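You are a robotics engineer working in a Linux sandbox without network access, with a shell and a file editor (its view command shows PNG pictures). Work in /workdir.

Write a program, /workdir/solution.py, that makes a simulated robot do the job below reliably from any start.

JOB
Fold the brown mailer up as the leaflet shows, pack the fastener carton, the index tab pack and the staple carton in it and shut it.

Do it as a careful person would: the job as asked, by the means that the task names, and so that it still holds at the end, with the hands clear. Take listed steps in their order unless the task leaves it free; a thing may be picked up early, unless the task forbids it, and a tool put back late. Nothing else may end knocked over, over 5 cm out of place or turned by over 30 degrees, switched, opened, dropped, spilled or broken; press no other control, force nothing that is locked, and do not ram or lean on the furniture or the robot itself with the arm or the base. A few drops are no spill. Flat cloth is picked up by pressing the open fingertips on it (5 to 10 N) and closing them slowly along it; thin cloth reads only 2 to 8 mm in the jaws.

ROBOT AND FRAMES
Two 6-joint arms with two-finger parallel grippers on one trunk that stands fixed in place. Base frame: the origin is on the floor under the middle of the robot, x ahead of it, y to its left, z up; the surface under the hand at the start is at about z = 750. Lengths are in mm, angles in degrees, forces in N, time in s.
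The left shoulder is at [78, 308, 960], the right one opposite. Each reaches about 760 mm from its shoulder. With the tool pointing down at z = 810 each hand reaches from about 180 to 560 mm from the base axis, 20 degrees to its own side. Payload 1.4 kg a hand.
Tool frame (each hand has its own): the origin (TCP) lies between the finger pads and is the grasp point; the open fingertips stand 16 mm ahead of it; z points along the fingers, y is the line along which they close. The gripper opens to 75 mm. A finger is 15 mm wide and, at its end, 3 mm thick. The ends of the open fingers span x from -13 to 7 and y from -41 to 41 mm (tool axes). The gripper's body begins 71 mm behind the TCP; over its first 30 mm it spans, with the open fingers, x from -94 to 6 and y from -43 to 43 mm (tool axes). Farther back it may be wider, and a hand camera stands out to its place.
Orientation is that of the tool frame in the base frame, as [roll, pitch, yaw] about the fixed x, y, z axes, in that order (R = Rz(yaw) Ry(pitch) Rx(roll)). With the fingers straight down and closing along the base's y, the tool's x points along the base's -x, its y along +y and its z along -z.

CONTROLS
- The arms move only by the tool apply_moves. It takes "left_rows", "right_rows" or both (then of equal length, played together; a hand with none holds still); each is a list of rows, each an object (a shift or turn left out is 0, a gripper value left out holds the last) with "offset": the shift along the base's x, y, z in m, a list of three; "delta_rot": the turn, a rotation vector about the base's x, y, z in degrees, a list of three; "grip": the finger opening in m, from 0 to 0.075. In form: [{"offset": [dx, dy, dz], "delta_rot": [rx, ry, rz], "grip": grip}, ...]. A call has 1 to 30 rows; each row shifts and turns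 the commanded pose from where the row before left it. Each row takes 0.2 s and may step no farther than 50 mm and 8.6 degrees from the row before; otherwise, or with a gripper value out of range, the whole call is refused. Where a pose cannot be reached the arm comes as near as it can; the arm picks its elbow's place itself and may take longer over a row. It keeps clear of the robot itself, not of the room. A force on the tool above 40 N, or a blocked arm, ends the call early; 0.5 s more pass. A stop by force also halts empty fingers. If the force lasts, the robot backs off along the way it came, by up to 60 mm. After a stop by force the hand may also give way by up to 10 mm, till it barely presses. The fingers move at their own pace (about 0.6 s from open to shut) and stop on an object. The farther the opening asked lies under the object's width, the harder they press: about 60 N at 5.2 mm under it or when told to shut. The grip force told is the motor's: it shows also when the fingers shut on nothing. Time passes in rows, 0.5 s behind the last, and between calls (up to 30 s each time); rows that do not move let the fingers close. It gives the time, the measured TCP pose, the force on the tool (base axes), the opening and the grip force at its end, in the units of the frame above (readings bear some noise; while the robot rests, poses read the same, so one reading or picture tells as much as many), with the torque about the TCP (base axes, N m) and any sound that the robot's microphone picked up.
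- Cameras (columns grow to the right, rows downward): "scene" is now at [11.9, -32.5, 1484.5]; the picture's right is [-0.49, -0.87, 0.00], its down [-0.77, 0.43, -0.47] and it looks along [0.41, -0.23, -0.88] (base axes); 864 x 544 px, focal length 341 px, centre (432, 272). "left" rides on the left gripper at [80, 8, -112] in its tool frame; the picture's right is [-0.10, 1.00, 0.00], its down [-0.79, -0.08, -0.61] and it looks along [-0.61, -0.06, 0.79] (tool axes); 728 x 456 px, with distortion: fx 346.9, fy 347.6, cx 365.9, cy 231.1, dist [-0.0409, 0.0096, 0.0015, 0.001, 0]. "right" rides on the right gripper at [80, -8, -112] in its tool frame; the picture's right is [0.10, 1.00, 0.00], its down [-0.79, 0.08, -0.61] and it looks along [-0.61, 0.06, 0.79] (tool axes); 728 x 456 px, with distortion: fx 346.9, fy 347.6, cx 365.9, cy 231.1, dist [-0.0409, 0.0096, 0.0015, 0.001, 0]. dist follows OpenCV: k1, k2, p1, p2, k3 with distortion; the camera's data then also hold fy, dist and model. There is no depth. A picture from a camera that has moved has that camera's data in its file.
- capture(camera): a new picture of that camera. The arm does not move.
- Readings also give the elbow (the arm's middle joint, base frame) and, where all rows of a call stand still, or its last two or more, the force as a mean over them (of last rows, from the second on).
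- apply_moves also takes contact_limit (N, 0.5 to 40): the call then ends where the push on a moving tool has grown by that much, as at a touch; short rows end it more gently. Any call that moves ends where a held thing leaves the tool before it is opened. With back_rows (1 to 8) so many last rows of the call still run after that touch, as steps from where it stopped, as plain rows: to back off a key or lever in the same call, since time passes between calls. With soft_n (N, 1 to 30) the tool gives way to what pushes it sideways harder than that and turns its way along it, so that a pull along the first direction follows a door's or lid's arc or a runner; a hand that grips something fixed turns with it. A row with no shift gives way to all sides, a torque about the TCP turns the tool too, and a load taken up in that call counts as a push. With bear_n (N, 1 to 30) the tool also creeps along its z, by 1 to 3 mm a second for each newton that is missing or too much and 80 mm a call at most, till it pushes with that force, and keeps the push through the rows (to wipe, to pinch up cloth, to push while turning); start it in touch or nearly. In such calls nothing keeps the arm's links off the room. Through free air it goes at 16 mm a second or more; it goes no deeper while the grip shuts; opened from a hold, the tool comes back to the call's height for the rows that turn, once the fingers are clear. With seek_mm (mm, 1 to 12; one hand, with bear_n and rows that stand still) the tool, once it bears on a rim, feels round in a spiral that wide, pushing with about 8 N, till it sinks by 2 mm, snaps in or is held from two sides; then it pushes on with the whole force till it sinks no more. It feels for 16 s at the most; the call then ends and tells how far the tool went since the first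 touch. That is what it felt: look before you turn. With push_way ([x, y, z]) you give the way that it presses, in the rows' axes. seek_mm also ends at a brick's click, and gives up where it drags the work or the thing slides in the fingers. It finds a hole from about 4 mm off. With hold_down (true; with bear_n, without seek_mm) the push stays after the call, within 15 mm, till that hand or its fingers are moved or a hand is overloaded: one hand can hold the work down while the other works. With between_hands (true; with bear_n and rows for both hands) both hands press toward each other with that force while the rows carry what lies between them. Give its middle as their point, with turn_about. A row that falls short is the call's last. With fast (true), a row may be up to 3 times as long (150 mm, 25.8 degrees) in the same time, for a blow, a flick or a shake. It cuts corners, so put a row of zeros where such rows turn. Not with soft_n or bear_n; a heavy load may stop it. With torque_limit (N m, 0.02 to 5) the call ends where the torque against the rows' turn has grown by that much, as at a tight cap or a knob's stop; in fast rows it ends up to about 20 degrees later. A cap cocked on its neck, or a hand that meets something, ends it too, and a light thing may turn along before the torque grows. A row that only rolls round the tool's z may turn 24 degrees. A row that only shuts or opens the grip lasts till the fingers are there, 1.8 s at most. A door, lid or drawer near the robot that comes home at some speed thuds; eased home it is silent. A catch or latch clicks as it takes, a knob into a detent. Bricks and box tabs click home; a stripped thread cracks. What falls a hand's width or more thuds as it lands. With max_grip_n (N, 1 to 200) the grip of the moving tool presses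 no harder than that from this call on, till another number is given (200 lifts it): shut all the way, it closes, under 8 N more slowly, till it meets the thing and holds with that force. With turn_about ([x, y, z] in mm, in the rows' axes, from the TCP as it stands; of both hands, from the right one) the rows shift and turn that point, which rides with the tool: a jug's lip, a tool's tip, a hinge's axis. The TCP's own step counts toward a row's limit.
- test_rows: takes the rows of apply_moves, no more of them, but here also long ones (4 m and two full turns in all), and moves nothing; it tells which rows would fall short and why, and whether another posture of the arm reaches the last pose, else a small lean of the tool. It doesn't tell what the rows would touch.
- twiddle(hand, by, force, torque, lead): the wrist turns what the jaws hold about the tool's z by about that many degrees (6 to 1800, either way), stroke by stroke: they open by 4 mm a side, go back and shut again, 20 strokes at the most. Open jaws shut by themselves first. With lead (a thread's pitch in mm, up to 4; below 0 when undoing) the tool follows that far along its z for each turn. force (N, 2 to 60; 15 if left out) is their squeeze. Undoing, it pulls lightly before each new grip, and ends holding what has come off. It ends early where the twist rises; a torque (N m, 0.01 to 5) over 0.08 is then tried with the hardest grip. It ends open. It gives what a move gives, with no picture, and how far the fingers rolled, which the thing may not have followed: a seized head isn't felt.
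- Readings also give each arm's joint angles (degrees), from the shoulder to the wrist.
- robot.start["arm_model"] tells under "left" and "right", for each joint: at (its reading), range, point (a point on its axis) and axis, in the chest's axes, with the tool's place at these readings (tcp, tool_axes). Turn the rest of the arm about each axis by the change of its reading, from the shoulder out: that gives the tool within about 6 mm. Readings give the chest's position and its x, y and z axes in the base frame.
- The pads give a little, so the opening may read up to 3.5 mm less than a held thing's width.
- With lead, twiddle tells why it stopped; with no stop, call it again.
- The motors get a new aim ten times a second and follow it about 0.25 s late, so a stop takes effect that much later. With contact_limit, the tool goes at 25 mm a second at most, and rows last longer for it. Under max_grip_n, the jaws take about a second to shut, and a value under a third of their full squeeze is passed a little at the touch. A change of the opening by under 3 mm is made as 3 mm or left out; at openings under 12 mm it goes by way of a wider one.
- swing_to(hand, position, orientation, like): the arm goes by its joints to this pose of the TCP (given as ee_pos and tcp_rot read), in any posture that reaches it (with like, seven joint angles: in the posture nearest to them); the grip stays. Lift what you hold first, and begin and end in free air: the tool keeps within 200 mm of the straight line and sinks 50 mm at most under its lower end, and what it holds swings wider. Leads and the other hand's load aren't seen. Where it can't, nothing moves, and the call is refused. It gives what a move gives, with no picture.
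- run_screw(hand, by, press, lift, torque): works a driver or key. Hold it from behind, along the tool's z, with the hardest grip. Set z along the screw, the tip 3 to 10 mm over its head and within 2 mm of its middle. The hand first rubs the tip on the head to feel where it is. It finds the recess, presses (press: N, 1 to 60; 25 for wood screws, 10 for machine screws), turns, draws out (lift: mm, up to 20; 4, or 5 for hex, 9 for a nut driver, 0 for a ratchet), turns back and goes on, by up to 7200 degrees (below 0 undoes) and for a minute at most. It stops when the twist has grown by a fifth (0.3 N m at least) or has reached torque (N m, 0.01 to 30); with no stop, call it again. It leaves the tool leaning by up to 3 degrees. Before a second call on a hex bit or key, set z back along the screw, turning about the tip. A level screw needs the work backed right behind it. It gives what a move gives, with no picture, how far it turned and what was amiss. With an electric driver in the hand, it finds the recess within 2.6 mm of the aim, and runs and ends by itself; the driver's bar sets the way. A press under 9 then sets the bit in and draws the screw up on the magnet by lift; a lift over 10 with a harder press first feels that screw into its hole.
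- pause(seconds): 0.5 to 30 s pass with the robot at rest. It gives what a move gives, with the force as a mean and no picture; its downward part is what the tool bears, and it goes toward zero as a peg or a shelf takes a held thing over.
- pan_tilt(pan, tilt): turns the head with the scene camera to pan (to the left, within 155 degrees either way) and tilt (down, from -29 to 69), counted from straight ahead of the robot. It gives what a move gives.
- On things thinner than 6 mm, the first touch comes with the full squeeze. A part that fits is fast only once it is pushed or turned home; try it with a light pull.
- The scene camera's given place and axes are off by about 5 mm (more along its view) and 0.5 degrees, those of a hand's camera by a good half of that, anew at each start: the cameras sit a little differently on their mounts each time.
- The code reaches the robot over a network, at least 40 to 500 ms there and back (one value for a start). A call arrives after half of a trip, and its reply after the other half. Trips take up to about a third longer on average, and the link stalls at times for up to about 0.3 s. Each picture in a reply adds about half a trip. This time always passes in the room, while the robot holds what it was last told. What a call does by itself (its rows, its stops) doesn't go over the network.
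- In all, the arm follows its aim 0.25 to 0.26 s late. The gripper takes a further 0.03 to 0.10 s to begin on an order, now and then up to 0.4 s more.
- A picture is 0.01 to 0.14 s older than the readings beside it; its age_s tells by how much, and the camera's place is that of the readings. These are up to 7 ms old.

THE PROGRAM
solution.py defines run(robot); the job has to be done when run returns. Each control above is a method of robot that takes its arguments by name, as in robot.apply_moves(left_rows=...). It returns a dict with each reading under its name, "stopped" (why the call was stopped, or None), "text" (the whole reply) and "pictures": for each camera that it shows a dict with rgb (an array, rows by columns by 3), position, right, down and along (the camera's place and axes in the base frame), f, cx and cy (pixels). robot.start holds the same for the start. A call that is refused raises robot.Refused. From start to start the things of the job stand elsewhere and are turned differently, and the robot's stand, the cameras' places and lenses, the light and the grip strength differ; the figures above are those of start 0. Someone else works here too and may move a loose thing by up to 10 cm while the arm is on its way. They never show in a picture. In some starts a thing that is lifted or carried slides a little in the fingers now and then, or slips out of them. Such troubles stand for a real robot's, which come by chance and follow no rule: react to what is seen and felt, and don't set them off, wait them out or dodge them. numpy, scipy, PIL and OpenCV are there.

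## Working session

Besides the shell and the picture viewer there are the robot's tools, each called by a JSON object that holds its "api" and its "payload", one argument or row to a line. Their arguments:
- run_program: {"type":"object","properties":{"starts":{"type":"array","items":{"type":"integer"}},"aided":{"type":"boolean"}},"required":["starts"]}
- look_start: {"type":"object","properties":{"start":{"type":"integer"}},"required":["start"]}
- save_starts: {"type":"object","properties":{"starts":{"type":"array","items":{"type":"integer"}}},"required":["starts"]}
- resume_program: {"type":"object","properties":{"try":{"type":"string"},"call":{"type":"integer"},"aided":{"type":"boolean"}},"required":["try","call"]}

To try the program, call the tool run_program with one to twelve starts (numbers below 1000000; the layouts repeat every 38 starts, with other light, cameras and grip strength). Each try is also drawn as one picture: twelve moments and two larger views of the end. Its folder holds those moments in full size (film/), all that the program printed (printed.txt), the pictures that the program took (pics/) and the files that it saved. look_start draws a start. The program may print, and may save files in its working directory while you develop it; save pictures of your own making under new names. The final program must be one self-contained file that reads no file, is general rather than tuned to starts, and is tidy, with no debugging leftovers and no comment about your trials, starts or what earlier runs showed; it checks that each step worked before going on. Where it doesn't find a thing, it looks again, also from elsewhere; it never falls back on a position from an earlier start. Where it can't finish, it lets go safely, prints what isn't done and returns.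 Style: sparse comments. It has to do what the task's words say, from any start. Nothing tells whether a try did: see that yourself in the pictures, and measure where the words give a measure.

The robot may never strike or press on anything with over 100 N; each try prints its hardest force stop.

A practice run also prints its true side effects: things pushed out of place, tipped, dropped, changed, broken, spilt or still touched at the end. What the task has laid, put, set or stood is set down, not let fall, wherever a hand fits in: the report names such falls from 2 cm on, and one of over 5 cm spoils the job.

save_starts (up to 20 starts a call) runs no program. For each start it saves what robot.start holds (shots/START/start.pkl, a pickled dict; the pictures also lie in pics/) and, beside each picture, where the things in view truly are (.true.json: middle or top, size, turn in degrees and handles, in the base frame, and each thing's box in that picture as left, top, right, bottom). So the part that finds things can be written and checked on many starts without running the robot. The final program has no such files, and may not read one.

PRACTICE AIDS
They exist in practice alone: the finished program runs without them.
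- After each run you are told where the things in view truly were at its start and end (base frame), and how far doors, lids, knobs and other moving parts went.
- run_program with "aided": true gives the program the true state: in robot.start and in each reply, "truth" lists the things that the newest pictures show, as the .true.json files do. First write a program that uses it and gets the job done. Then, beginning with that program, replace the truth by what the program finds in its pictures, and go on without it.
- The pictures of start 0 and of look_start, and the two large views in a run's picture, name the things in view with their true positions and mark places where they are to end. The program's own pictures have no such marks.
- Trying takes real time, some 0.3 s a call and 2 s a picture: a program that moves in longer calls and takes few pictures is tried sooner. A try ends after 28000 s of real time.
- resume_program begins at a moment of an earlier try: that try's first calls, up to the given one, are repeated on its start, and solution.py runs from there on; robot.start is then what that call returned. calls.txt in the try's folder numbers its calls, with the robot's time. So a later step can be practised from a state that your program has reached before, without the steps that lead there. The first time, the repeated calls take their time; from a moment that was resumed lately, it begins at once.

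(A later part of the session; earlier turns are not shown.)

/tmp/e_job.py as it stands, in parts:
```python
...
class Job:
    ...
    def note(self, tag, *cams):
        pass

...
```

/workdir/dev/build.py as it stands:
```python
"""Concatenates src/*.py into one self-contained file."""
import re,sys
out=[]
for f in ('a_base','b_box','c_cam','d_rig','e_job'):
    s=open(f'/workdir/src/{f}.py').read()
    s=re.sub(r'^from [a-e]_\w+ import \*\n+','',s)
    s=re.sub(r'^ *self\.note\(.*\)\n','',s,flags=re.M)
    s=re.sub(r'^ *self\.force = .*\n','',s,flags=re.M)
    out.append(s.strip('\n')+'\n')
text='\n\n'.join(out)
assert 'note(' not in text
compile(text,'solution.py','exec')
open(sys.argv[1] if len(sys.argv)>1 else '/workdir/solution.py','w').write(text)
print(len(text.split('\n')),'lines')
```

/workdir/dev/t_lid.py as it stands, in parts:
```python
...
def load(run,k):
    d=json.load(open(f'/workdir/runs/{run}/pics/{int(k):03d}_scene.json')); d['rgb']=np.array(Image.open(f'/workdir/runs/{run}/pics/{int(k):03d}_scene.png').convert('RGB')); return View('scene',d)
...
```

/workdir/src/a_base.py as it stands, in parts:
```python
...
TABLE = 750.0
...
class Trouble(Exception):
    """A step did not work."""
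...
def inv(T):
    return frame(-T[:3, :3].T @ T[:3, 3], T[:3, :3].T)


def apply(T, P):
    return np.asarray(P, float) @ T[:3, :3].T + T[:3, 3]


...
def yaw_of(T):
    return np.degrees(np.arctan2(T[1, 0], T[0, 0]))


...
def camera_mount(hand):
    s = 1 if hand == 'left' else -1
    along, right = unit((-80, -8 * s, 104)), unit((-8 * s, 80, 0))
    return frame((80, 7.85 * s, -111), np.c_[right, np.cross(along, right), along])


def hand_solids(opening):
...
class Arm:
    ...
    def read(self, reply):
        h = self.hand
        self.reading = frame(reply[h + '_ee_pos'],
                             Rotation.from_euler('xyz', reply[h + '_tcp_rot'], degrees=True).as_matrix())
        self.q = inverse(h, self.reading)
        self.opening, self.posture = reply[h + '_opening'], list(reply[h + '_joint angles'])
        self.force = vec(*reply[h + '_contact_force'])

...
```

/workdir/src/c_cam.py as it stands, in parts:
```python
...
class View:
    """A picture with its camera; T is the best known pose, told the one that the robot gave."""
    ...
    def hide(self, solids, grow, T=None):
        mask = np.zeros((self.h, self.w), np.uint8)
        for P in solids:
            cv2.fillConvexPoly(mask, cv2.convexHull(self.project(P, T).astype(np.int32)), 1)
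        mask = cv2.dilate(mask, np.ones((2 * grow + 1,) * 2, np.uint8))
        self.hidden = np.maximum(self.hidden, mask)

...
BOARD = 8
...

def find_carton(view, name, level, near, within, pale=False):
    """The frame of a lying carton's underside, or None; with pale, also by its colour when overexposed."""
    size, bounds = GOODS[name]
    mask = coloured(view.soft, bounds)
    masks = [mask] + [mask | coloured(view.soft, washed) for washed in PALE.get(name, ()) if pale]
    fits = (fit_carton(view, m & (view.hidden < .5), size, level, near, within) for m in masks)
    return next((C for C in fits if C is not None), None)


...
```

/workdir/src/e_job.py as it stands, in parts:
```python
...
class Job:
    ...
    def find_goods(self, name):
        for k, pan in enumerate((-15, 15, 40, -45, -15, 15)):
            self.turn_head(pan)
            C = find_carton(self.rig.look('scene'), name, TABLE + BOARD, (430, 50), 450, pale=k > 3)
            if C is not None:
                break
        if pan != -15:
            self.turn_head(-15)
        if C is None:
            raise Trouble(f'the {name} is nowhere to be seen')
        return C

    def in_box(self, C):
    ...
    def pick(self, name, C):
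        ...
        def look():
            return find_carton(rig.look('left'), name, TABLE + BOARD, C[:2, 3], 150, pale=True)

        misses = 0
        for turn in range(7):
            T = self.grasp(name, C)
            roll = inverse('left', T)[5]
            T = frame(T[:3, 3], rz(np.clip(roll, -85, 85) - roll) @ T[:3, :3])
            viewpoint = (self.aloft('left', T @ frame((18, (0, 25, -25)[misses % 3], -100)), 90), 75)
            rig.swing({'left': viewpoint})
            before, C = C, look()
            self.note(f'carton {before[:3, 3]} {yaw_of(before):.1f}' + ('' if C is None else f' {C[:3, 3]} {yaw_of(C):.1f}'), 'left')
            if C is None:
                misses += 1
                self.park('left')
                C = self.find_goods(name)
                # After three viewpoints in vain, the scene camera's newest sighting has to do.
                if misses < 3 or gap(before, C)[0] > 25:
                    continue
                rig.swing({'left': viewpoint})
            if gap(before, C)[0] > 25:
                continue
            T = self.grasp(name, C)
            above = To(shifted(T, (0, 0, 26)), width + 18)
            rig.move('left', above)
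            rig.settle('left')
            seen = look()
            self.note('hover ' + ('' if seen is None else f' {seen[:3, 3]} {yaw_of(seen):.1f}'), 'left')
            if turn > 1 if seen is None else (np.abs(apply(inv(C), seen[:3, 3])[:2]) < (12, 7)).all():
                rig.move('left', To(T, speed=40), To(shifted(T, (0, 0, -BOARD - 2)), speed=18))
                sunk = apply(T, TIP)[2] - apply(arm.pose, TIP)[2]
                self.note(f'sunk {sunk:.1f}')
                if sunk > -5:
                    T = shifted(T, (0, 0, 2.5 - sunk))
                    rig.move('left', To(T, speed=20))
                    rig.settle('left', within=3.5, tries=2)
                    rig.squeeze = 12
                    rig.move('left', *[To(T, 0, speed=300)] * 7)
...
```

```bash
cd /workdir && cp old/solution_094.py solution.py; head -16 runs/095_start226/printed.txt; ls runs/095_start226/pics | grep left.png | tail -62 | head -12 | tr '\n' ' '
```

```text
Trouble with the front wall: the card does not come off the table.
fastener carton expected [363.2  83.5] 85.2 hand (array([362.6,  93.4]), np.float64(86.4))
fastener carton expected [363.2  83.5] 85.2 hand (array([362.9,  92.6]), np.float64(86.1))
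fastener carton expected [363.2  83.5] 85.2 hand (array([361.9,  93.6]), np.float64(86.9))
fastener carton expected [363.2  83.5] 85.2 hand (array([363.2,  88.2]), np.float64(85.9))
index tab pack expected [444.4  81.9] 85.0 hand (array([448.1,  92.4]), np.float64(89.2))
index tab pack expected [448.1  92.4] 89.2 hand (array([452.6,  65.9]), np.float64(92.1))
index tab pack expected [448.1  92.4] 89.2 hand (array([447. ,  91.7]), np.float64(89.9))
index tab pack expected [447.   91.7] 89.9 hand (array([452.3,  62.3]), np.float64(92.3))
index tab pack expected [447.   91.7] 89.9 hand (array([446. ,  91.3]), np.float64(89.1))
index tab pack expected [446.   91.3] 89.1 hand (array([452.8,  57.1]), np.float64(92.5))
index tab pack expected [446.   91.3] 89.1 hand (array([447. ,  91.7]), np.float64(89.9))
index tab pack expected [447.   91.7] 89.9 hand (array([452.8,  61.1]), np.float64(92.9))
index tab pack expected [447.   91.7] 89.9 hand (array([447. ,  91.5]), np.float64(90.0))
index tab pack expected [447.   91.5] 90.0 hand (array([451.9,  62.3]), np.float64(92.9))
index tab pack expected [447.   91.5] 90.0 hand (array([446.6,  91.3]), np.float64(89.5))
077_left.png 079_left.png 416_left.png 421_left.png 426_left.png 433_left.png 459_left.png 464_left.png 468_left.png 473_left.png 477_left.png 482_left.png 
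```

```bash
cd /workdir && python3 - <<'E'
p='src/c_cam.py'; s=open(p).read()
def rep(a,b):
    global s
    assert s.count(a)==1,a
    s=s.replace(a,b)
rep('''def find_carton(view, name, level, near, within, pale=False):
    """The frame of a lying carton's underside, or None; with pale, also by its colour when overexposed."""
''','''def find_carton(view, name, level, near, within, pale=False):
    """Frames that fit a lying carton's underside: by its own colour first, with pale also by its overexposed one."""
''')
rep("    return next((C for C in fits if C is not None), None)\n","    return [C for C in fits if C is not None]\n")
open(p,'w').write(s)
p='src/e_job.py'; s=open(p).read()
rep('''            C = find_carton(self.rig.look('scene'), name, TABLE + BOARD, (430, 50), 450, pale=k > 3)
            if C is not None:
''','''            fits = find_carton(self.rig.look('scene'), name, TABLE + BOARD, (430, 50), 450, pale=k > 3)
            if fits:
''')
rep('''        if C is None:
            raise Trouble(f'the {name} is nowhere to be seen')
        return C
''','''        if not fits:
            raise Trouble(f'the {name} is nowhere to be seen')
        return fits[0]
''')
rep("before, C = C, look()\n","before, C = C, next(iter(look()), None)\n")
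rep("            self.note('hover ' + ('' if seen is None else f' {seen[:3, 3]} {yaw_of(seen):.1f}'), 'left')\n","")
rep("            if turn > 1 if seen is None else (np.abs(apply(inv(C), seen[:3, 3])[:2]) < (12, 7)).all():\n",
    "            leeway = (12, 7) if misses < 3 else (18, 7)\n            in_place = [(np.abs(apply(inv(C), F[:3, 3])[:2]) < leeway).all() for F in seen]\n            if any(in_place) if seen else turn > 1:\n".replace("            leeway = (12, 7) if misses < 3 else (18, 7)\n","").replace("leeway","(12, 7)"))
open(p,'w').write(s)
E
python3 dev/build.py /workdir/old/solution_096.py && grep -n "find_carton" old/solution_096.py && cat > dev/t_226.py <<'E'
import sys,json,glob
import numpy as np
from PIL import Image
import importlib.util
sp=importlib.util.spec_from_file_location('o','/workdir/old/solution_096.py'); o=importlib.util.module_from_spec(sp); sp.loader.exec_module(o)
for n in (459,464,468,473,477,482):
    f=f'/workdir/runs/095_start226/pics/{n}_left'
    d=json.load(open(f+'.json')); d['rgb']=np.array(Image.open(f+'.png').convert('RGB'))
    v=o.View('left',d)
    v.hide(o.hand_solids(75 if n in (459,468,477) else 63),12,o.camera_mount('left'))
    print(n,[(*map(float,C[:2,3].round()),round(float(o.yaw_of(C)))) for C in o.find_carton(v,'index tab pack',o.TABLE+o.BOARD,(440,95),150,pale=True)])
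E
python3 dev/t_226.py
```

```text
2011 lines
724:def find_carton(view, name, level, near, within, pale=False):
1693:            fits = find_carton(self.rig.look('scene'), name, TABLE + BOARD, (430, 50), 450, pale=k > 3)
1730:            return find_carton(rig.look('left'), name, TABLE + BOARD, C[:2, 3], 150, pale=True)
459 [(430.0, 105.0, 91), (430.0, 105.0, 91)]
464 [(439.0, 84.0, 94), (436.0, 108.0, 93), (436.0, 108.0, 93), (439.0, 84.0, 94)]
468 [(430.0, 107.0, 92), (430.0, 107.0, 92)]
473 [(439.0, 81.0, 93), (436.0, 109.0, 93), (436.0, 109.0, 93), (439.0, 81.0, 93)]
477 [(430.0, 106.0, 93), (430.0, 107.0, 93)]
482 [(439.0, 77.0, 93), (436.0, 109.0, 93), (436.0, 109.0, 94), (439.0, 77.0, 93)]
```

```bash
cd /workdir && cp old/solution_096.py solution.py && cp -r src old/src_096 && sed -n 1688,1700p solution.py && sed -n 1725,1760p solution.py && grep -c "print(" solution.py
```

```text
    # ------------------------------------------------------------ the goods

    def find_goods(self, name):
        for k, pan in enumerate((-15, 15, 40, -45, -15, 15)):
            self.turn_head(pan)
            fits = find_carton(self.rig.look('scene'), name, TABLE + BOARD, (430, 50), 450, pale=k > 3)
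            if fits:
                break
        if pan != -15:
            self.turn_head(-15)
        if not fits:
            raise Trouble(f'the {name} is nowhere to be seen')
        return fits[0]
    def pick(self, name, C):
        rig, arm, width = self.rig, self.rig.arms['left'], GOODS[name][0][1]
        arm.point = TIP

        def look():
            return find_carton(rig.look('left'), name, TABLE + BOARD, C[:2, 3], 150, pale=True)

        misses = 0
        for turn in range(7):
            T = self.grasp(name, C)
            roll = inverse('left', T)[5]
            T = frame(T[:3, 3], rz(np.clip(roll, -85, 85) - roll) @ T[:3, :3])
            viewpoint = (self.aloft('left', T @ frame((18, (0, 25, -25)[misses % 3], -100)), 90), 75)
            rig.swing({'left': viewpoint})
            before, C = C, next(iter(look()), None)
            if C is None:
                misses += 1
                self.park('left')
                C = self.find_goods(name)
                # After three viewpoints in vain, the scene camera's newest sighting has to do.
                if misses < 3 or gap(before, C)[0] > 25:
                    continue
                rig.swing({'left': viewpoint})
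            if gap(before, C)[0] > 25:
                continue
            T = self.grasp(name, C)
            above = To(shifted(T, (0, 0, 26)), width + 18)
            rig.move('left', above)
            rig.settle('left')
            seen = look()
            in_place = [(np.abs(apply(inv(C), F[:3, 3])[:2]) < (12, 7)).all() for F in seen]
            if any(in_place) if seen else turn > 1:
                rig.move('left', To(T, speed=40), To(shifted(T, (0, 0, -BOARD - 2)), speed=18))
                sunk = apply(T, TIP)[2] - apply(arm.pose, TIP)[2]
                if sunk > -5:
                    T = shifted(T, (0, 0, 2.5 - sunk))
3
```

{"api": "run_program", "payload": {
  "starts": [226,236,237,238,239,240,241,242,243,244,245]
}}

```text
start 226: the program ran to its end; ended at 1035 s after 533 calls; force stops 0; side effects: none; picture: runs/096_start226/film.png
truly, at the start (base frame, mm): brown mailer middle [392.0, -262.0, 751.0], turned -83.0 degrees; fastener carton middle [350.0, 98.0, 766.0], turned -92.0 degrees; brown mailer inside top [396.0, -261.0, 753.0], turned -83.0 degrees; index tab pack middle [435.0, 100.0, 766.0], turned -89.0 degrees; staple carton middle [520.0, 102.0, 766.0], turned -85.0 degrees; brown mailer front wall middle [301.0, -274.0, 751.0], turned to 0.0 degrees (shut 90.0, open 0.0); brown mailer left front ear middle [287.0, -159.0, 751.0], turned to -0.0 degrees (shut 90.0, open 0.0); brown mailer left outer wall middle [375.0, -135.0, 751.0], turned to -0.0 degrees (shut 90.0, open 0.0); brown mailer right front ear middle [317.0, -388.0, 751.0], turned to -0.0 degrees (shut 90.0, open 0.0); brown mailer left wall top middle [371.0, -97.0, 751.0], turned to 0.0 degrees (shut 90.0, open 0.0); brown mailer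 back wall middle [483.0, -250.0, 751.0], turned to -0.0 degrees (shut 90.0, open 0.0); brown mailer right outer wall middle [408.0, -389.0, 751.0], turned to -0.0 degrees (shut 90.0, open 0.0); brown mailer left back ear middle [467.0, -136.0, 751.0], turned to 0.0 degrees (shut 90.0, open 0.0); brown mailer left inner wall middle [366.0, -60.0, 751.0], turned to 0.0 degrees (shut 90.0, open 0.0); brown mailer right wall top middle [413.0, -426.0, 751.0], turned to 0.0 degrees (shut 90.0, open 0.0); brown mailer right back ear middle [496.0, -365.0, 751.0], turned to 0.0 degrees (shut 90.0, open 0.0)
truly, at the end (base frame, mm): brown mailer middle [389.0, -92.0, 751.0], turned -80.0 degrees; brown mailer inside top [393.0, -91.0, 753.0], turned -80.0 degrees; staple carton middle [391.0, -95.0, 794.0], turned -80.0 degrees; brown mailer right front ear middle [372.0, -186.0, 785.0], turned to 89.5 degrees (shut 90.0, open 0.0); brown mailer right wall top middle [404.0, -181.0, 821.0], turned to 85.9 degrees (shut 90.0, open 0.0); brown mailer right outer wall middle [405.0, -184.0, 786.0], turned to 89.6 degrees (shut 90.0, open 0.0); brown mailer right inner wall middle [403.0, -177.0, 787.0], turned to 93.4 degrees (shut 90.0, open 0.0); brown mailer right lid wing middle [403.0, -168.0, 793.0], turned to 99.7 degrees (shut 90.0, open 0.0); brown mailer front wall middle [332.0, -102.0, 786.0], turned to 89.3 degrees (shut 90.0, open 0.0); brown mailer lid middle [389.0, -92.0, 818.0], turned to 91.3 degrees (shut 90.0, open 0.0); cleaning drawer middle [363.0, -700.0, 637.0], slid to 0.0 (shut 0.0, open 270.0); brown mailer back wall middle [445.0, -82.0, 786.0], turned to 91.1 degrees (shut 90.0, open 0.0)
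truly, parts that move: brown mailer front wall turns from 90 (shut) to 0 (open) degrees: 0 at the start, -0.1 to 154.2 on the way, 89.3 at the end; brown mailer left front ear turns from 90 (shut) to 0 (open) degrees: -0 at the start, -55.4 to 159.5 on the way, 89.8 at the end; brown mailer left outer wall turns from 90 (shut) to 0 (open) degrees: -0 at the start, -0.9 to 90.4 on the way, 89.6 at the end; brown mailer right front ear turns from 90 (shut) to 0 (open) degrees: -0 at the start, -49.7 to 162.9 on the way, 89.5 at the end; brown mailer left wall top turns from 90 (shut) to 0 (open) degrees: 0 at the start, 0 to 98.1 on the way, 86.3 at the end; brown mailer back wall turns from 90 (shut) to 0 (open) degrees: -0 at the start, -0 to 91.1 on the way, 91.1 at the end; brown mailer right outer wall turns from 90 (shut) to 0 (open) degrees: -0 at the start, -0 to 90.4 on the way, 89.6 at the end; brown mailer left back ear turns from 90 (shut) to 0 (open) degrees: 0 at the start, -0.9 to 159.2 on the way, 89.5 at the end
The mailer is folded, packed and shut.

start 236: the program ran to its end; ended at 1096 s after 536 calls; force stops 0; side effects: none; picture: runs/096_start236/film.png
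truly, at the start (base frame, mm): brown mailer middle [457.0, -180.0, 751.0], turned -45.0 degrees; fastener carton middle [440.0, 190.0, 766.0], turned -93.0 degrees; index tab pack middle [525.0, 190.0, 766.0], turned -90.0 degrees; staple carton middle [610.0, 190.0, 766.0], turned -87.0 degrees; brown mailer left inner wall middle [313.0, -37.0, 751.0], turned to 0.0 degrees (shut 90.0, open 0.0); brown mailer left wall top middle [339.0, -64.0, 751.0], turned to 0.0 degrees (shut 90.0, open 0.0); brown mailer left front ear middle [311.0, -163.0, 751.0], turned to -0.0 degrees (shut 90.0, open 0.0); brown mailer left outer wall middle [366.0, -90.0, 751.0], turned to -0.0 degrees (shut 90.0, open 0.0); brown mailer left back ear middle [438.0, -34.0, 751.0], turned to 0.0 degrees (shut 90.0, open 0.0); brown mailer front wall middle [393.0, -245.0, 751.0], turned to 0.0 degrees (shut 90.0, open 0.0); brown mailer back wall middle [522.0, -115.0, 751.0], turned to -0.0 degrees (shut 90.0, open 0.0); brown mailer left lid wing middle [509.0, 25.0, 751.0], turned to 0.0 degrees (shut 90.0, open 0.0); brown mailer right front ear middle [476.0, -326.0, 751.0], turned to -0.0 degrees (shut 90.0, open 0.0); brown mailer lid middle [585.0, -50.0, 751.0], turned to 0.0 degrees (shut 90.0, open 0.0); goods board middle [525.0, 190.0, 754.0], turned -90.0 degrees; brown mailer right outer wall middle [548.0, -270.0, 751.0], turned to -0.0 degrees (shut 90.0, open 0.0)
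truly, at the end (base frame, mm): brown mailer middle [399.0, -110.0, 751.0], turned -82.0 degrees; brown mailer inside top [403.0, -109.0, 753.0], turned -82.0 degrees; staple carton middle [404.0, -114.0, 794.0], turned -81.0 degrees; brown mailer right front ear middle [379.0, -203.0, 785.0], turned to 89.5 degrees (shut 90.0, open 0.0); brown mailer right wall top middle [411.0, -199.0, 821.0], turned to 84.1 degrees (shut 90.0, open 0.0); brown mailer right outer wall middle [412.0, -202.0, 786.0], turned to 89.6 degrees (shut 90.0, open 0.0); brown mailer right inner wall middle [411.0, -195.0, 787.0], turned to 95.2 degrees (shut 90.0, open 0.0); brown mailer front wall middle [342.0, -117.0, 786.0], turned to 89.3 degrees (shut 90.0, open 0.0); brown mailer tuck flap middle [345.0, -117.0, 785.0], turned to 88.4 degrees (shut 90.0, open 0.0); brown mailer lid middle [400.0, -110.0, 818.0], turned to 91.3 degrees (shut 90.0, open 0.0); goods board middle [525.0, 190.0, 754.0], turned -90.0 degrees; cleaning drawer middle [463.0, -600.0, 637.0], slid to 0.0 (shut 0.0, open 270.0); stationery drawer middle [464.0, 200.0, 637.0], slid to 0.0 (shut 0.0, open 270.0)
truly, parts that move: brown mailer left inner wall turns from 90 (shut) to 0 (open) degrees: 0 at the start, 0 to 106.4 on the way, 94.8 at the end; brown mailer left wall top turns from 90 (shut) to 0 (open) degrees: 0 at the start, -0.1 to 98.1 on the way, 84.6 at the end; brown mailer left front ear turns from 90 (shut) to 0 (open) degrees: -0 at the start, -55.8 to 155.8 on the way, 89.5 at the end; brown mailer left outer wall turns from 90 (shut) to 0 (open) degrees: -0 at the start, -1.7 to 90.4 on the way, 89.6 at the end; brown mailer left back ear turns from 90 (shut) to 0 (open) degrees: 0 at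 the start, -0.1 to 163.8 on the way, 89.5 at the end; brown mailer front wall turns from 90 (shut) to 0 (open) degrees: 0 at the start, 0 to 154.3 on the way, 89.3 at the end; brown mailer back wall turns from 90 (shut) to 0 (open) degrees: -0 at the start, -0 to 92.4 on the way, 91.1 at the end; brown mailer left lid wing turns from 90 (shut) to 0 (open) degrees: 0 at the start, 0 to 161.4 on the way, 89.2 at the end
The mailer is folded, packed and shut.

start 237: the program ran to its end; ended at 1077 s after 510 calls; force stops 0; side effects: none; picture: runs/096_start237/film.png
truly, at the start (base frame, mm): brown mailer middle [469.0, -154.0, 751.0], turned -89.0 degrees; fastener carton middle [446.0, 197.0, 766.0], turned -95.0 degrees; brown mailer inside top [473.0, -154.0, 753.0], turned -89.0 degrees; index tab pack middle [531.0, 195.0, 766.0], turned -91.0 degrees; staple carton middle [616.0, 193.0, 766.0], turned -88.0 degrees; brown mailer front wall middle [378.0, -155.0, 751.0], turned to 0.0 degrees (shut 90.0, open 0.0); brown mailer left front ear middle [377.0, -40.0, 751.0], turned to -0.0 degrees (shut 90.0, open 0.0); brown mailer right front ear middle [380.0, -271.0, 751.0], turned to -0.0 degrees (shut 90.0, open 0.0); brown mailer left outer wall middle [468.0, -26.0, 751.0], turned to -0.0 degrees (shut 90.0, open 0.0); brown mailer left wall top middle [467.0, 12.0, 751.0], turned to 0.0 degrees (shut 90.0, open 0.0); brown mailer right outer wall middle [471.0, -282.0, 751.0], turned to -0.0 degrees (shut 90.0, open 0.0); brown mailer left inner wall middle [467.0, 49.0, 751.0], turned to 0.0 degrees (shut 90.0, open 0.0); brown mailer right wall top middle [472.0, -320.0, 751.0], turned to 0.0 degrees (shut 90.0, open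 0.0); brown mailer back wall middle [562.0, -153.0, 751.0], turned to -0.0 degrees (shut 90.0, open 0.0); brown mailer left back ear middle [559.0, -37.0, 751.0], turned to 0.0 degrees (shut 90.0, open 0.0); brown mailer right inner wall middle [472.0, -357.0, 751.0], turned to 0.0 degrees (shut 90.0, open 0.0)
truly, at the end (base frame, mm): brown mailer middle [395.0, -109.0, 751.0], turned -80.0 degrees; brown mailer inside top [399.0, -108.0, 753.0], turned -80.0 degrees; staple carton middle [398.0, -109.0, 794.0], turned -78.0 degrees; brown mailer right front ear middle [379.0, -204.0, 785.0], turned to 89.5 degrees (shut 90.0, open 0.0); brown mailer right wall top middle [411.0, -198.0, 821.0], turned to 84.6 degrees (shut 90.0, open 0.0); brown mailer right outer wall middle [411.0, -201.0, 786.0], turned to 89.6 degrees (shut 90.0, open 0.0); brown mailer right inner wall middle [410.0, -194.0, 787.0], turned to 94.8 degrees (shut 90.0, open 0.0); brown mailer right lid wing middle [410.0, -187.0, 793.0], turned to 95.4 degrees (shut 90.0, open 0.0); brown mailer front wall middle [338.0, -119.0, 786.0], turned to 89.3 degrees (shut 90.0, open 0.0); brown mailer tuck flap middle [341.0, -119.0, 785.0], turned to 88.4 degrees (shut 90.0, open 0.0); brown mailer lid middle [395.0, -109.0, 818.0], turned to 91.3 degrees (shut 90.0, open 0.0); cleaning drawer middle [463.0, -600.0, 637.0], slid to 0.0 (shut 0.0, open 270.0); goods board middle [531.0, 195.0, 754.0], turned -91.0 degrees; brown mailer back wall middle [451.0, -99.0, 786.0], turned to 91.1 degrees (shut 90.0, open 0.0)
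truly, parts that move: brown mailer front wall turns from 90 (shut) to 0 (open) degrees: 0 at the start, 0 to 155.1 on the way, 89.3 at the end; brown mailer left front ear turns from 90 (shut) to 0 (open) degrees: -0 at the start, -58.3 to 158.9 on the way, 89.6 at the end; brown mailer right front ear turns from 90 (shut) to 0 (open) degrees: -0 at the start, -52.7 to 164.3 on the way, 89.5 at the end; brown mailer left outer wall turns from 90 (shut) to 0 (open) degrees: -0 at the start, -1.5 to 90.4 on the way, 89.6 at the end; brown mailer left wall top turns from 90 (shut) to 0 (open) degrees: 0 at the start, 0 to 98.1 on the way, 83.2 at the end; brown mailer right outer wall turns from 90 (shut) to 0 (open) degrees: -0 at the start, -0.1 to 90.4 on the way, 89.6 at the end; brown mailer left inner wall turns from 90 (shut) to 0 (open) degrees: 0 at the start, 0 to 109.6 on the way, 96.1 at the end; brown mailer right wall top turns from 90 (shut) to 0 (open) degrees: 0 at the start, -0.1 to 98.2 on the way, 84.6 at the end
The mailer is folded, packed and shut.

start 238: the program ran to its end; ended at 1105 s after 520 calls; force stops 0; side effects: none; picture: runs/096_start238/film.png
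truly, at the start (base frame, mm): brown mailer middle [385.0, -183.0, 751.0], turned -72.0 degrees; fastener carton middle [339.0, 251.0, 766.0], turned -95.0 degrees; brown mailer inside top [388.0, -182.0, 753.0], turned -72.0 degrees; index tab pack middle [424.0, 249.0, 766.0], turned -91.0 degrees; staple carton middle [509.0, 247.0, 766.0], turned -88.0 degrees; brown mailer left outer wall middle [345.0, -62.0, 751.0], turned to -0.0 degrees (shut 90.0, open 0.0); brown mailer left front ear middle [263.0, -101.0, 751.0], turned to -0.0 degrees (shut 90.0, open 0.0); brown mailer left wall top middle [333.0, -26.0, 751.0], turned to 0.0 degrees (shut 90.0, open 0.0); brown mailer left inner wall middle [322.0, 10.0, 751.0], turned to 0.0 degrees (shut 90.0, open 0.0); brown mailer left back ear middle [435.0, -46.0, 751.0], turned to 0.0 degrees (shut 90.0, open 0.0); brown mailer front wall middle [297.0, -212.0, 751.0], turned to 0.0 degrees (shut 90.0, open 0.0); brown mailer back wall middle [472.0, -155.0, 751.0], turned to -0.0 degrees (shut 90.0, open 0.0); brown mailer left lid wing middle [525.0, -25.0, 751.0], turned to 0.0 degrees (shut 90.0, open 0.0); brown mailer right front ear middle [334.0, -321.0, 751.0], turned to -0.0 degrees (shut 90.0, open 0.0); brown mailer lid middle [558.0, -127.0, 751.0], turned to 0.0 degrees (shut 90.0, open 0.0); brown mailer right outer wall middle [424.0, -305.0, 751.0], turned to -0.0 degrees (shut 90.0, open 0.0)
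truly, at the end (base frame, mm): brown mailer middle [401.0, -105.0, 751.0], turned -81.0 degrees; staple carton middle [402.0, -106.0, 794.0], turned -81.0 degrees; goods board middle [424.0, 249.0, 754.0], turned -91.0 degrees; brown mailer right front ear middle [384.0, -199.0, 785.0], turned to 89.5 degrees (shut 90.0, open 0.0); brown mailer right wall top middle [416.0, -194.0, 821.0], turned to 82.0 degrees (shut 90.0, open 0.0); brown mailer right outer wall middle [416.0, -197.0, 786.0], turned to 89.7 degrees (shut 90.0, open 0.0); brown mailer right inner wall middle [415.0, -190.0, 787.0], turned to 97.3 degrees (shut 90.0, open 0.0); cleaning drawer middle [363.0, -550.0, 637.0], slid to 0.0 (shut 0.0, open 270.0); brown mailer right lid wing middle [416.0, -184.0, 793.0], turned to 94.0 degrees (shut 90.0, open 0.0); stationery drawer middle [364.0, 250.0, 637.0], slid to 0.0 (shut 0.0, open 270.0); brown mailer front wall middle [344.0, -114.0, 786.0], turned to 89.3 degrees (shut 90.0, open 0.0); brown mailer lid middle [401.0, -105.0, 818.0], turned to 91.3 degrees (shut 90.0, open 0.0); dusting cloth middle [633.0, -618.0, 833.0], its own corners [[761.0, -602.0, 825.0], [750.0, -587.0, 830.0], [752.0, -584.0, 836.0], [751.0, -610.0, 841.0]], 27% lying open; brown mailer back wall middle [457.0, -96.0, 786.0], turned to 91.1 degrees (shut 90.0, open 0.0)
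truly, parts that move: brown mailer left outer wall turns from 90 (shut) to 0 (open) degrees: -0 at the start, -0.3 to 90.5 on the way, 89.6 at the end; brown mailer left front ear turns from 90 (shut) to 0 (open) degrees: -0 at the start, -55.8 to 160.6 on the way, 89.8 at the end; brown mailer left wall top turns from 90 (shut) to 0 (open) degrees: 0 at the start, 0 to 98.1 on the way, 84.8 at the end; brown mailer left inner wall turns from 90 (shut) to 0 (open) degrees: 0 at the start, 0 to 109.6 on the way, 94.6 at the end; brown mailer left back ear turns from 90 (shut) to 0 (open) degrees: 0 at the start, -0.3 to 162.2 on the way, 89.5 at the end; brown mailer front wall turns from 90 (shut) to 0 (open) degrees: 0 at the start, -0.8 to 154.3 on the way, 89.3 at the end; brown mailer back wall turns from 90 (shut) to 0 (open) degrees: -0 at the start, -0 to 92.4 on the way, 91.1 at the end; brown mailer left lid wing turns from 90 (shut) to 0 (open) degrees: 0 at the start, 0 to 157.9 on the way, 93.3 at the end
The mailer is folded, packed and shut.

start 239: the program ran to its end; ended at 1055 s after 533 calls; force stops 0; side effects: none; picture: runs/096_start239/film.png
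truly, at the start (base frame, mm): brown mailer middle [436.0, -132.0, 751.0], turned -90.0 degrees; fastener carton middle [390.0, 290.0, 766.0], turned -93.0 degrees; brown mailer inside top [440.0, -132.0, 753.0], turned -90.0 degrees; index tab pack middle [475.0, 290.0, 766.0], turned -90.0 degrees; staple carton middle [560.0, 290.0, 766.0], turned -87.0 degrees; brown mailer front wall middle [344.0, -132.0, 751.0], turned to 0.0 degrees (shut 90.0, open 0.0); brown mailer left front ear middle [345.0, -16.0, 751.0], turned to -0.0 degrees (shut 90.0, open 0.0); brown mailer right front ear middle [345.0, -247.0, 751.0], turned to -0.0 degrees (shut 90.0, open 0.0); brown mailer left outer wall middle [435.0, -4.0, 751.0], turned to -0.0 degrees (shut 90.0, open 0.0); brown mailer left wall top middle [435.0, 34.0, 751.0], turned to 0.0 degrees (shut 90.0, open 0.0); brown mailer left inner wall middle [435.0, 71.0, 751.0], turned to 0.0 degrees (shut 90.0, open 0.0); brown mailer right outer wall middle [436.0, -260.0, 751.0], turned to -0.0 degrees (shut 90.0, open 0.0); brown mailer back wall middle [528.0, -131.0, 751.0], turned to -0.0 degrees (shut 90.0, open 0.0); brown mailer left back ear middle [526.0, -16.0, 751.0], turned to 0.0 degrees (shut 90.0, open 0.0); brown mailer right wall top middle [436.0, -297.0, 751.0], turned to 0.0 degrees (shut 90.0, open 0.0); goods board middle [475.0, 290.0, 754.0], turned -90.0 degrees
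truly, at the end (base frame, mm): brown mailer middle [405.0, -95.0, 751.0], turned -80.0 degrees; staple carton middle [407.0, -100.0, 794.0], turned -81.0 degrees; brown mailer right front ear middle [388.0, -189.0, 785.0], turned to 89.5 degrees (shut 90.0, open 0.0); brown mailer right wall top middle [420.0, -184.0, 821.0], turned to 82.5 degrees (shut 90.0, open 0.0); brown mailer right outer wall middle [420.0, -187.0, 786.0], turned to 89.6 degrees (shut 90.0, open 0.0); brown mailer right inner wall middle [419.0, -180.0, 787.0], turned to 96.8 degrees (shut 90.0, open 0.0); brown mailer right lid wing middle [419.0, -172.0, 793.0], turned to 96.9 degrees (shut 90.0, open 0.0); goods board middle [475.0, 290.0, 754.0], turned -90.0 degrees; cleaning drawer middle [413.0, -500.0, 637.0], slid to 0.0 (shut 0.0, open 270.0); brown mailer front wall middle [348.0, -104.0, 786.0], turned to 89.3 degrees (shut 90.0, open 0.0); brown mailer lid middle [405.0, -95.0, 818.0], turned to 91.3 degrees (shut 90.0, open 0.0); stationery drawer middle [414.0, 300.0, 637.0], slid to 0.0 (shut 0.0, open 270.0); brown mailer back wall middle [461.0, -85.0, 786.0], turned to 91.1 degrees (shut 90.0, open 0.0)
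truly, parts that move: brown mailer front wall turns from 90 (shut) to 0 (open) degrees: 0 at the start, 0 to 154 on the way, 89.3 at the end; brown mailer left front ear turns from 90 (shut) to 0 (open) degrees: -0 at the start, -54.8 to 158.4 on the way, 89.8 at the end; brown mailer right front ear turns from 90 (shut) to 0 (open) degrees: -0 at the start, -49.9 to 161.4 on the way, 89.5 at the end; brown mailer left outer wall turns from 90 (shut) to 0 (open) degrees: -0 at the start, -1.6 to 90.4 on the way, 89.6 at the end; brown mailer left wall top turns from 90 (shut) to 0 (open) degrees: 0 at the start, -0.1 to 98.2 on the way, 83.1 at the end; brown mailer left inner wall turns from 90 (shut) to 0 (open) degrees: 0 at the start, 0 to 109.4 on the way, 96.3 at the end; brown mailer right outer wall turns from 90 (shut) to 0 (open) degrees: -0 at the start, -0 to 90.4 on the way, 89.6 at the end; brown mailer back wall turns from 90 (shut) to 0 (open) degrees: -0 at the start, -0 to 92.4 on the way, 91.1 at the end
The mailer is folded, packed and shut.

start 240: the program ran to its end; ended at 1186 s after 533 calls; force stops 0; side effects: none; picture: runs/096_start240/film.png
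truly, at the start (base frame, mm): brown mailer middle [417.0, -171.0, 751.0], turned -93.0 degrees; fastener carton middle [340.0, 190.0, 766.0], turned -93.0 degrees; brown mailer inside top [421.0, -171.0, 753.0], turned -93.0 degrees; index tab pack middle [425.0, 190.0, 766.0], turned -90.0 degrees; staple carton middle [510.0, 190.0, 766.0], turned -87.0 degrees; brown mailer front wall middle [325.0, -165.0, 751.0], turned to 0.0 degrees (shut 90.0, open 0.0); brown mailer right front ear middle [319.0, -281.0, 751.0], turned to -0.0 degrees (shut 90.0, open 0.0); brown mailer left front ear middle [333.0, -50.0, 751.0], turned to -0.0 degrees (shut 90.0, open 0.0); brown mailer right outer wall middle [409.0, -298.0, 751.0], turned to -0.0 degrees (shut 90.0, open 0.0); brown mailer left outer wall middle [424.0, -43.0, 751.0], turned to -0.0 degrees (shut 90.0, open 0.0); brown mailer back wall middle [509.0, -176.0, 751.0], turned to -0.0 degrees (shut 90.0, open 0.0); brown mailer right wall top middle [407.0, -336.0, 751.0], turned to 0.0 degrees (shut 90.0, open 0.0); brown mailer left wall top middle [427.0, -5.0, 751.0], turned to 0.0 degrees (shut 90.0, open 0.0); brown mailer right back ear middle [500.0, -291.0, 751.0], turned to 0.0 degrees (shut 90.0, open 0.0); brown mailer left back ear middle [514.0, -61.0, 751.0], turned to 0.0 degrees (shut 90.0, open 0.0); brown mailer right inner wall middle [405.0, -373.0, 751.0], turned to 0.0 degrees (shut 90.0, open 0.0)
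truly, at the end (base frame, mm): brown mailer middle [387.0, -108.0, 751.0], turned -81.0 degrees; staple carton middle [388.0, -115.0, 794.0], turned -81.0 degrees; brown mailer right front ear middle [370.0, -202.0, 785.0], turned to 89.5 degrees (shut 90.0, open 0.0); brown mailer right wall top middle [402.0, -198.0, 821.0], turned to 83.0 degrees (shut 90.0, open 0.0); brown mailer right outer wall middle [402.0, -201.0, 786.0], turned to 89.6 degrees (shut 90.0, open 0.0); brown mailer right inner wall middle [401.0, -194.0, 787.0], turned to 96.3 degrees (shut 90.0, open 0.0); brown mailer right lid wing middle [401.0, -186.0, 793.0], turned to 97.8 degrees (shut 90.0, open 0.0); cleaning drawer middle [363.0, -600.0, 637.0], slid to 0.0 (shut 0.0, open 270.0); goods board middle [425.0, 190.0, 754.0], turned -90.0 degrees; brown mailer front wall middle [330.0, -118.0, 786.0], turned to 89.3 degrees (shut 90.0, open 0.0); brown mailer lid middle [388.0, -108.0, 818.0], turned to 91.3 degrees (shut 90.0, open 0.0); stationery drawer middle [364.0, 200.0, 637.0], slid to 0.0 (shut 0.0, open 270.0); brown mailer back wall middle [443.0, -100.0, 786.0], turned to 91.1 degrees (shut 90.0, open 0.0)
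truly, parts that move: brown mailer front wall turns from 90 (shut) to 0 (open) degrees: 0 at the start, 0 to 154.2 on the way, 89.3 at the end; brown mailer right front ear turns from 90 (shut) to 0 (open) degrees: -0 at the start, -50.5 to 163.7 on the way, 89.5 at the end; brown mailer left front ear turns from 90 (shut) to 0 (open) degrees: -0 at the start, -55.3 to 157.7 on the way, 89.5 at the end; brown mailer right outer wall turns from 90 (shut) to 0 (open) degrees: -0 at the start, -0.2 to 90.4 on the way, 89.6 at the end; brown mailer left outer wall turns from 90 (shut) to 0 (open) degrees: -0 at the start, -1.8 to 90.4 on the way, 89.6 at the end; brown mailer back wall turns from 90 (shut) to 0 (open) degrees: -0 at the start, -0 to 92 on the way, 91.1 at the end; brown mailer right wall top turns from 90 (shut) to 0 (open) degrees: 0 at the start, -0.2 to 98.1 on the way, 83 at the end; brown mailer left wall top turns from 90 (shut) to 0 (open) degrees: 0 at the start, 0 to 98.2 on the way, 84 at the end
The mailer is folded, packed and shut.

start 241: the program ran to its end; ended at 1034 s after 518 calls; force stops 0; side effects: none; picture: runs/096_start241/film.png
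truly, at the start (base frame, mm): brown mailer middle [356.0, -57.0, 751.0], turned -102.0 degrees; fastener carton middle [348.0, 295.0, 766.0], turned -94.0 degrees; brown mailer inside top [360.0, -58.0, 753.0], turned -102.0 degrees; index tab pack middle [433.0, 294.0, 766.0], turned -90.0 degrees; staple carton middle [518.0, 294.0, 766.0], turned -87.0 degrees; brown mailer front wall middle [266.0, -38.0, 751.0], turned to 0.0 degrees (shut 90.0, open 0.0); goods board middle [433.0, 294.0, 754.0], turned -90.0 degrees; brown mailer left front ear middle [291.0, 75.0, 751.0], turned to -0.0 degrees (shut 90.0, open 0.0); brown mailer left outer wall middle [382.0, 68.0, 751.0], turned to -0.0 degrees (shut 90.0, open 0.0); brown mailer right front ear middle [244.0, -152.0, 751.0], turned to -0.0 degrees (shut 90.0, open 0.0); brown mailer left inner wall middle [397.0, 142.0, 751.0], turned to 0.0 degrees (shut 90.0, open 0.0); brown mailer left wall top middle [389.0, 106.0, 751.0], turned to 0.0 degrees (shut 90.0, open 0.0); brown mailer right outer wall middle [330.0, -182.0, 751.0], turned to -0.0 degrees (shut 90.0, open 0.0); brown mailer back wall middle [446.0, -76.0, 751.0], turned to -0.0 degrees (shut 90.0, open 0.0); brown mailer left back ear middle [468.0, 38.0, 751.0], turned to 0.0 degrees (shut 90.0, open 0.0); brown mailer right wall top middle [323.0, -219.0, 751.0], turned to 0.0 degrees (shut 90.0, open 0.0)
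truly, at the end (base frame, mm): brown mailer middle [420.0, -97.0, 751.0], turned -79.0 degrees; brown mailer inside top [424.0, -96.0, 753.0], turned -79.0 degrees; staple carton middle [425.0, -103.0, 794.0], turned -80.0 degrees; goods board middle [433.0, 294.0, 754.0], turned -90.0 degrees; brown mailer right front ear middle [405.0, -191.0, 785.0], turned to 89.5 degrees (shut 90.0, open 0.0); brown mailer right wall top middle [437.0, -185.0, 821.0], turned to 82.6 degrees (shut 90.0, open 0.0); cleaning drawer middle [363.0, -500.0, 637.0], slid to 0.0 (shut 0.0, open 270.0); brown mailer right outer wall middle [437.0, -189.0, 786.0], turned to 89.6 degrees (shut 90.0, open 0.0); brown mailer right inner wall middle [436.0, -182.0, 787.0], turned to 96.8 degrees (shut 90.0, open 0.0); brown mailer right lid wing middle [436.0, -174.0, 793.0], turned to 96.5 degrees (shut 90.0, open 0.0); stationery drawer middle [364.0, 300.0, 637.0], slid to 0.0 (shut 0.0, open 270.0); brown mailer front wall middle [363.0, -108.0, 786.0], turned to 89.3 degrees (shut 90.0, open 0.0); dusting cloth middle [634.0, -565.0, 833.0], its own corners [[761.0, -550.0, 825.0], [751.0, -536.0, 830.0], [753.0, -532.0, 836.0], [752.0, -559.0, 841.0]], 27% lying open; brown mailer lid middle [420.0, -97.0, 818.0], turned to 91.3 degrees (shut 90.0, open 0.0); brown mailer back wall middle [476.0, -86.0, 786.0], turned to 91.1 degrees (shut 90.0, open 0.0)
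truly, parts that move: brown mailer front wall turns from 90 (shut) to 0 (open) degrees: 0 at the start, 0 to 153.7 on the way, 89.3 at the end; brown mailer left front ear turns from 90 (shut) to 0 (open) degrees: -0 at the start, -53.9 to 159.7 on the way, 89.8 at the end; brown mailer left outer wall turns from 90 (shut) to 0 (open) degrees: -0 at the start, -1.3 to 90.4 on the way, 89.6 at the end; brown mailer right front ear turns from 90 (shut) to 0 (open) degrees: -0 at the start, -49.1 to 157.5 on the way, 89.5 at the end; brown mailer left inner wall turns from 90 (shut) to 0 (open) degrees: 0 at the start, 0 to 110.2 on the way, 95.9 at the end; brown mailer left wall top turns from 90 (shut) to 0 (open) degrees: 0 at the start, 0 to 98 on the way, 83.4 at the end; brown mailer right outer wall turns from 90 (shut) to 0 (open) degrees: -0 at the start, -0 to 90.4 on the way, 89.6 at the end; brown mailer back wall turns from 90 (shut) to 0 (open) degrees: -0 at the start, -0 to 92.4 on the way, 91.1 at the end
The mailer is folded, packed and shut.

start 242: the program ran to its end; ended at 1118 s after 541 calls; force stops 0; side effects: none; picture: runs/096_start242/film.png
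truly, at the start (base frame, mm): brown mailer middle [411.0, -272.0, 751.0], turned -90.0 degrees; fastener carton middle [340.0, 90.0, 766.0], turned -93.0 degrees; brown mailer inside top [415.0, -272.0, 753.0], turned -90.0 degrees; index tab pack middle [425.0, 90.0, 766.0], turned -90.0 degrees; staple carton middle [510.0, 90.0, 766.0], turned -87.0 degrees; brown mailer left front ear middle [321.0, -157.0, 751.0], turned to -0.0 degrees (shut 90.0, open 0.0); brown mailer front wall middle [320.0, -272.0, 751.0], turned to 0.0 degrees (shut 90.0, open 0.0); brown mailer left outer wall middle [411.0, -144.0, 751.0], turned to -0.0 degrees (shut 90.0, open 0.0); brown mailer left wall top middle [411.0, -106.0, 751.0], turned to 0.0 degrees (shut 90.0, open 0.0); brown mailer left inner wall middle [411.0, -69.0, 751.0], turned to 0.0 degrees (shut 90.0, open 0.0); brown mailer right front ear middle [321.0, -388.0, 751.0], turned to -0.0 degrees (shut 90.0, open 0.0); brown mailer left back ear middle [502.0, -157.0, 751.0], turned to 0.0 degrees (shut 90.0, open 0.0); brown mailer back wall middle [503.0, -272.0, 751.0], turned to -0.0 degrees (shut 90.0, open 0.0); brown mailer right outer wall middle [411.0, -400.0, 751.0], turned to -0.0 degrees (shut 90.0, open 0.0); brown mailer right wall top middle [411.0, -438.0, 751.0], turned to 0.0 degrees (shut 90.0, open 0.0); goods board middle [425.0, 90.0, 754.0], turned -90.0 degrees
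truly, at the end (base frame, mm): brown mailer middle [414.0, -107.0, 751.0], turned -82.0 degrees; staple carton middle [415.0, -113.0, 794.0], turned -83.0 degrees; brown mailer right front ear middle [394.0, -200.0, 785.0], turned to 89.5 degrees (shut 90.0, open 0.0); brown mailer right wall top middle [426.0, -196.0, 821.0], turned to 84.4 degrees (shut 90.0, open 0.0); brown mailer right outer wall middle [426.0, -200.0, 786.0], turned to 89.6 degrees (shut 90.0, open 0.0); brown mailer right inner wall middle [425.0, -192.0, 787.0], turned to 95.0 degrees (shut 90.0, open 0.0); brown mailer right lid wing middle [426.0, -184.0, 793.0], turned to 99.1 degrees (shut 90.0, open 0.0); brown mailer front wall middle [357.0, -114.0, 786.0], turned to 89.3 degrees (shut 90.0, open 0.0); brown mailer lid middle [414.0, -107.0, 818.0], turned to 91.3 degrees (shut 90.0, open 0.0); cleaning drawer middle [363.0, -700.0, 637.0], slid to 0.0 (shut 0.0, open 270.0); goods board middle [425.0, 89.0, 754.0], turned -90.0 degrees; index card middle [660.0, 420.0, 751.0], turned -87.0 degrees; brown mailer back wall middle [470.0, -99.0, 786.0], turned to 91.1 degrees (shut 90.0, open 0.0)
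truly, parts that move: brown mailer left front ear turns from 90 (shut) to 0 (open) degrees: -0 at the start, -55.4 to 156.8 on the way, 89.5 at the end; brown mailer front wall turns from 90 (shut) to 0 (open) degrees: 0 at the start, -0.3 to 154.2 on the way, 89.3 at the end; brown mailer left outer wall turns from 90 (shut) to 0 (open) degrees: -0 at the start, -1.1 to 90.4 on the way, 89.6 at the end; brown mailer left wall top turns from 90 (shut) to 0 (open) degrees: 0 at the start, 0 to 97.9 on the way, 82.8 at the end; brown mailer left inner wall turns from 90 (shut) to 0 (open) degrees: 0 at the start, 0 to 110.2 on the way, 96.6 at the end; brown mailer right front ear turns from 90 (shut) to 0 (open) degrees: -0 at the start, -49.8 to 160.5 on the way, 89.5 at the end; brown mailer left back ear turns from 90 (shut) to 0 (open) degrees: 0 at the start, -0.8 to 158.7 on the way, 89.5 at the end; brown mailer back wall turns from 90 (shut) to 0 (open) degrees: -0 at the start, -0 to 92.4 on the way, 91.1 at the end
The mailer is folded, packed and shut.

start 243: the program ran to its end; ended at 1131 s after 497 calls; force stops 0; side effects: none; picture: runs/096_start243/film.png
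truly, at the start (base frame, mm): brown mailer middle [376.0, -211.0, 751.0], turned -39.0 degrees; fastener carton middle [290.0, 140.0, 766.0], turned -93.0 degrees; brown mailer inside top [379.0, -207.0, 753.0], turned -39.0 degrees; index tab pack middle [375.0, 140.0, 766.0], turned -90.0 degrees; staple carton middle [460.0, 140.0, 766.0], turned -87.0 degrees; goods board middle [375.0, 140.0, 754.0], turned -90.0 degrees; brown mailer left lid wing middle [408.0, -1.0, 751.0], turned to 0.0 degrees (shut 90.0, open 0.0); brown mailer left back ear middle [344.0, -67.0, 751.0], turned to 0.0 degrees (shut 90.0, open 0.0); brown mailer left outer wall middle [277.0, -130.0, 751.0], turned to -0.0 degrees (shut 90.0, open 0.0); brown mailer left wall top middle [248.0, -106.0, 751.0], turned to 0.0 degrees (shut 90.0, open 0.0); brown mailer left inner wall middle [219.0, -83.0, 751.0], turned to 0.0 degrees (shut 90.0, open 0.0); brown mailer left front ear middle [230.0, -208.0, 751.0], turned to -0.0 degrees (shut 90.0, open 0.0); brown mailer back wall middle [435.0, -139.0, 751.0], turned to -0.0 degrees (shut 90.0, open 0.0); brown mailer front wall middle [319.0, -282.0, 751.0], turned to 0.0 degrees (shut 90.0, open 0.0); brown mailer lid middle [491.0, -69.0, 751.0], turned to 0.0 degrees (shut 90.0, open 0.0); brown mailer tuck flap middle [546.0, -1.0, 751.0], turned to -0.0 degrees (shut 90.0, open 0.0)
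truly, at the end (base frame, mm): brown mailer middle [405.0, -108.0, 751.0], turned -82.0 degrees; brown mailer inside top [409.0, -107.0, 753.0], turned -82.0 degrees; staple carton middle [409.0, -110.0, 794.0], turned -80.0 degrees; brown mailer right front ear middle [385.0, -201.0, 785.0], turned to 89.5 degrees (shut 90.0, open 0.0); brown mailer right wall top middle [417.0, -197.0, 821.0], turned to 81.8 degrees (shut 90.0, open 0.0); brown mailer right outer wall middle [417.0, -200.0, 786.0], turned to 89.7 degrees (shut 90.0, open 0.0); brown mailer right inner wall middle [416.0, -193.0, 788.0], turned to 97.5 degrees (shut 90.0, open 0.0); brown mailer right lid wing middle [417.0, -186.0, 793.0], turned to 96.3 degrees (shut 90.0, open 0.0); goods board middle [375.0, 140.0, 754.0], turned -90.0 degrees; cleaning drawer middle [313.0, -650.0, 637.0], slid to 0.0 (shut 0.0, open 270.0); brown mailer front wall middle [347.0, -115.0, 786.0], turned to 89.3 degrees (shut 90.0, open 0.0); brown mailer lid middle [405.0, -108.0, 818.0], turned to 91.3 degrees (shut 90.0, open 0.0); index card middle [610.0, 470.0, 751.0], turned -87.0 degrees; dusting cloth middle [583.0, -718.0, 833.0], its own corners [[711.0, -702.0, 825.0], [700.0, -687.0, 830.0], [702.0, -684.0, 836.0], [701.0, -710.0, 841.0]], 27% lying open; brown mailer back wall middle [461.0, -100.0, 786.0], turned to 91.1 degrees (shut 90.0, open 0.0)
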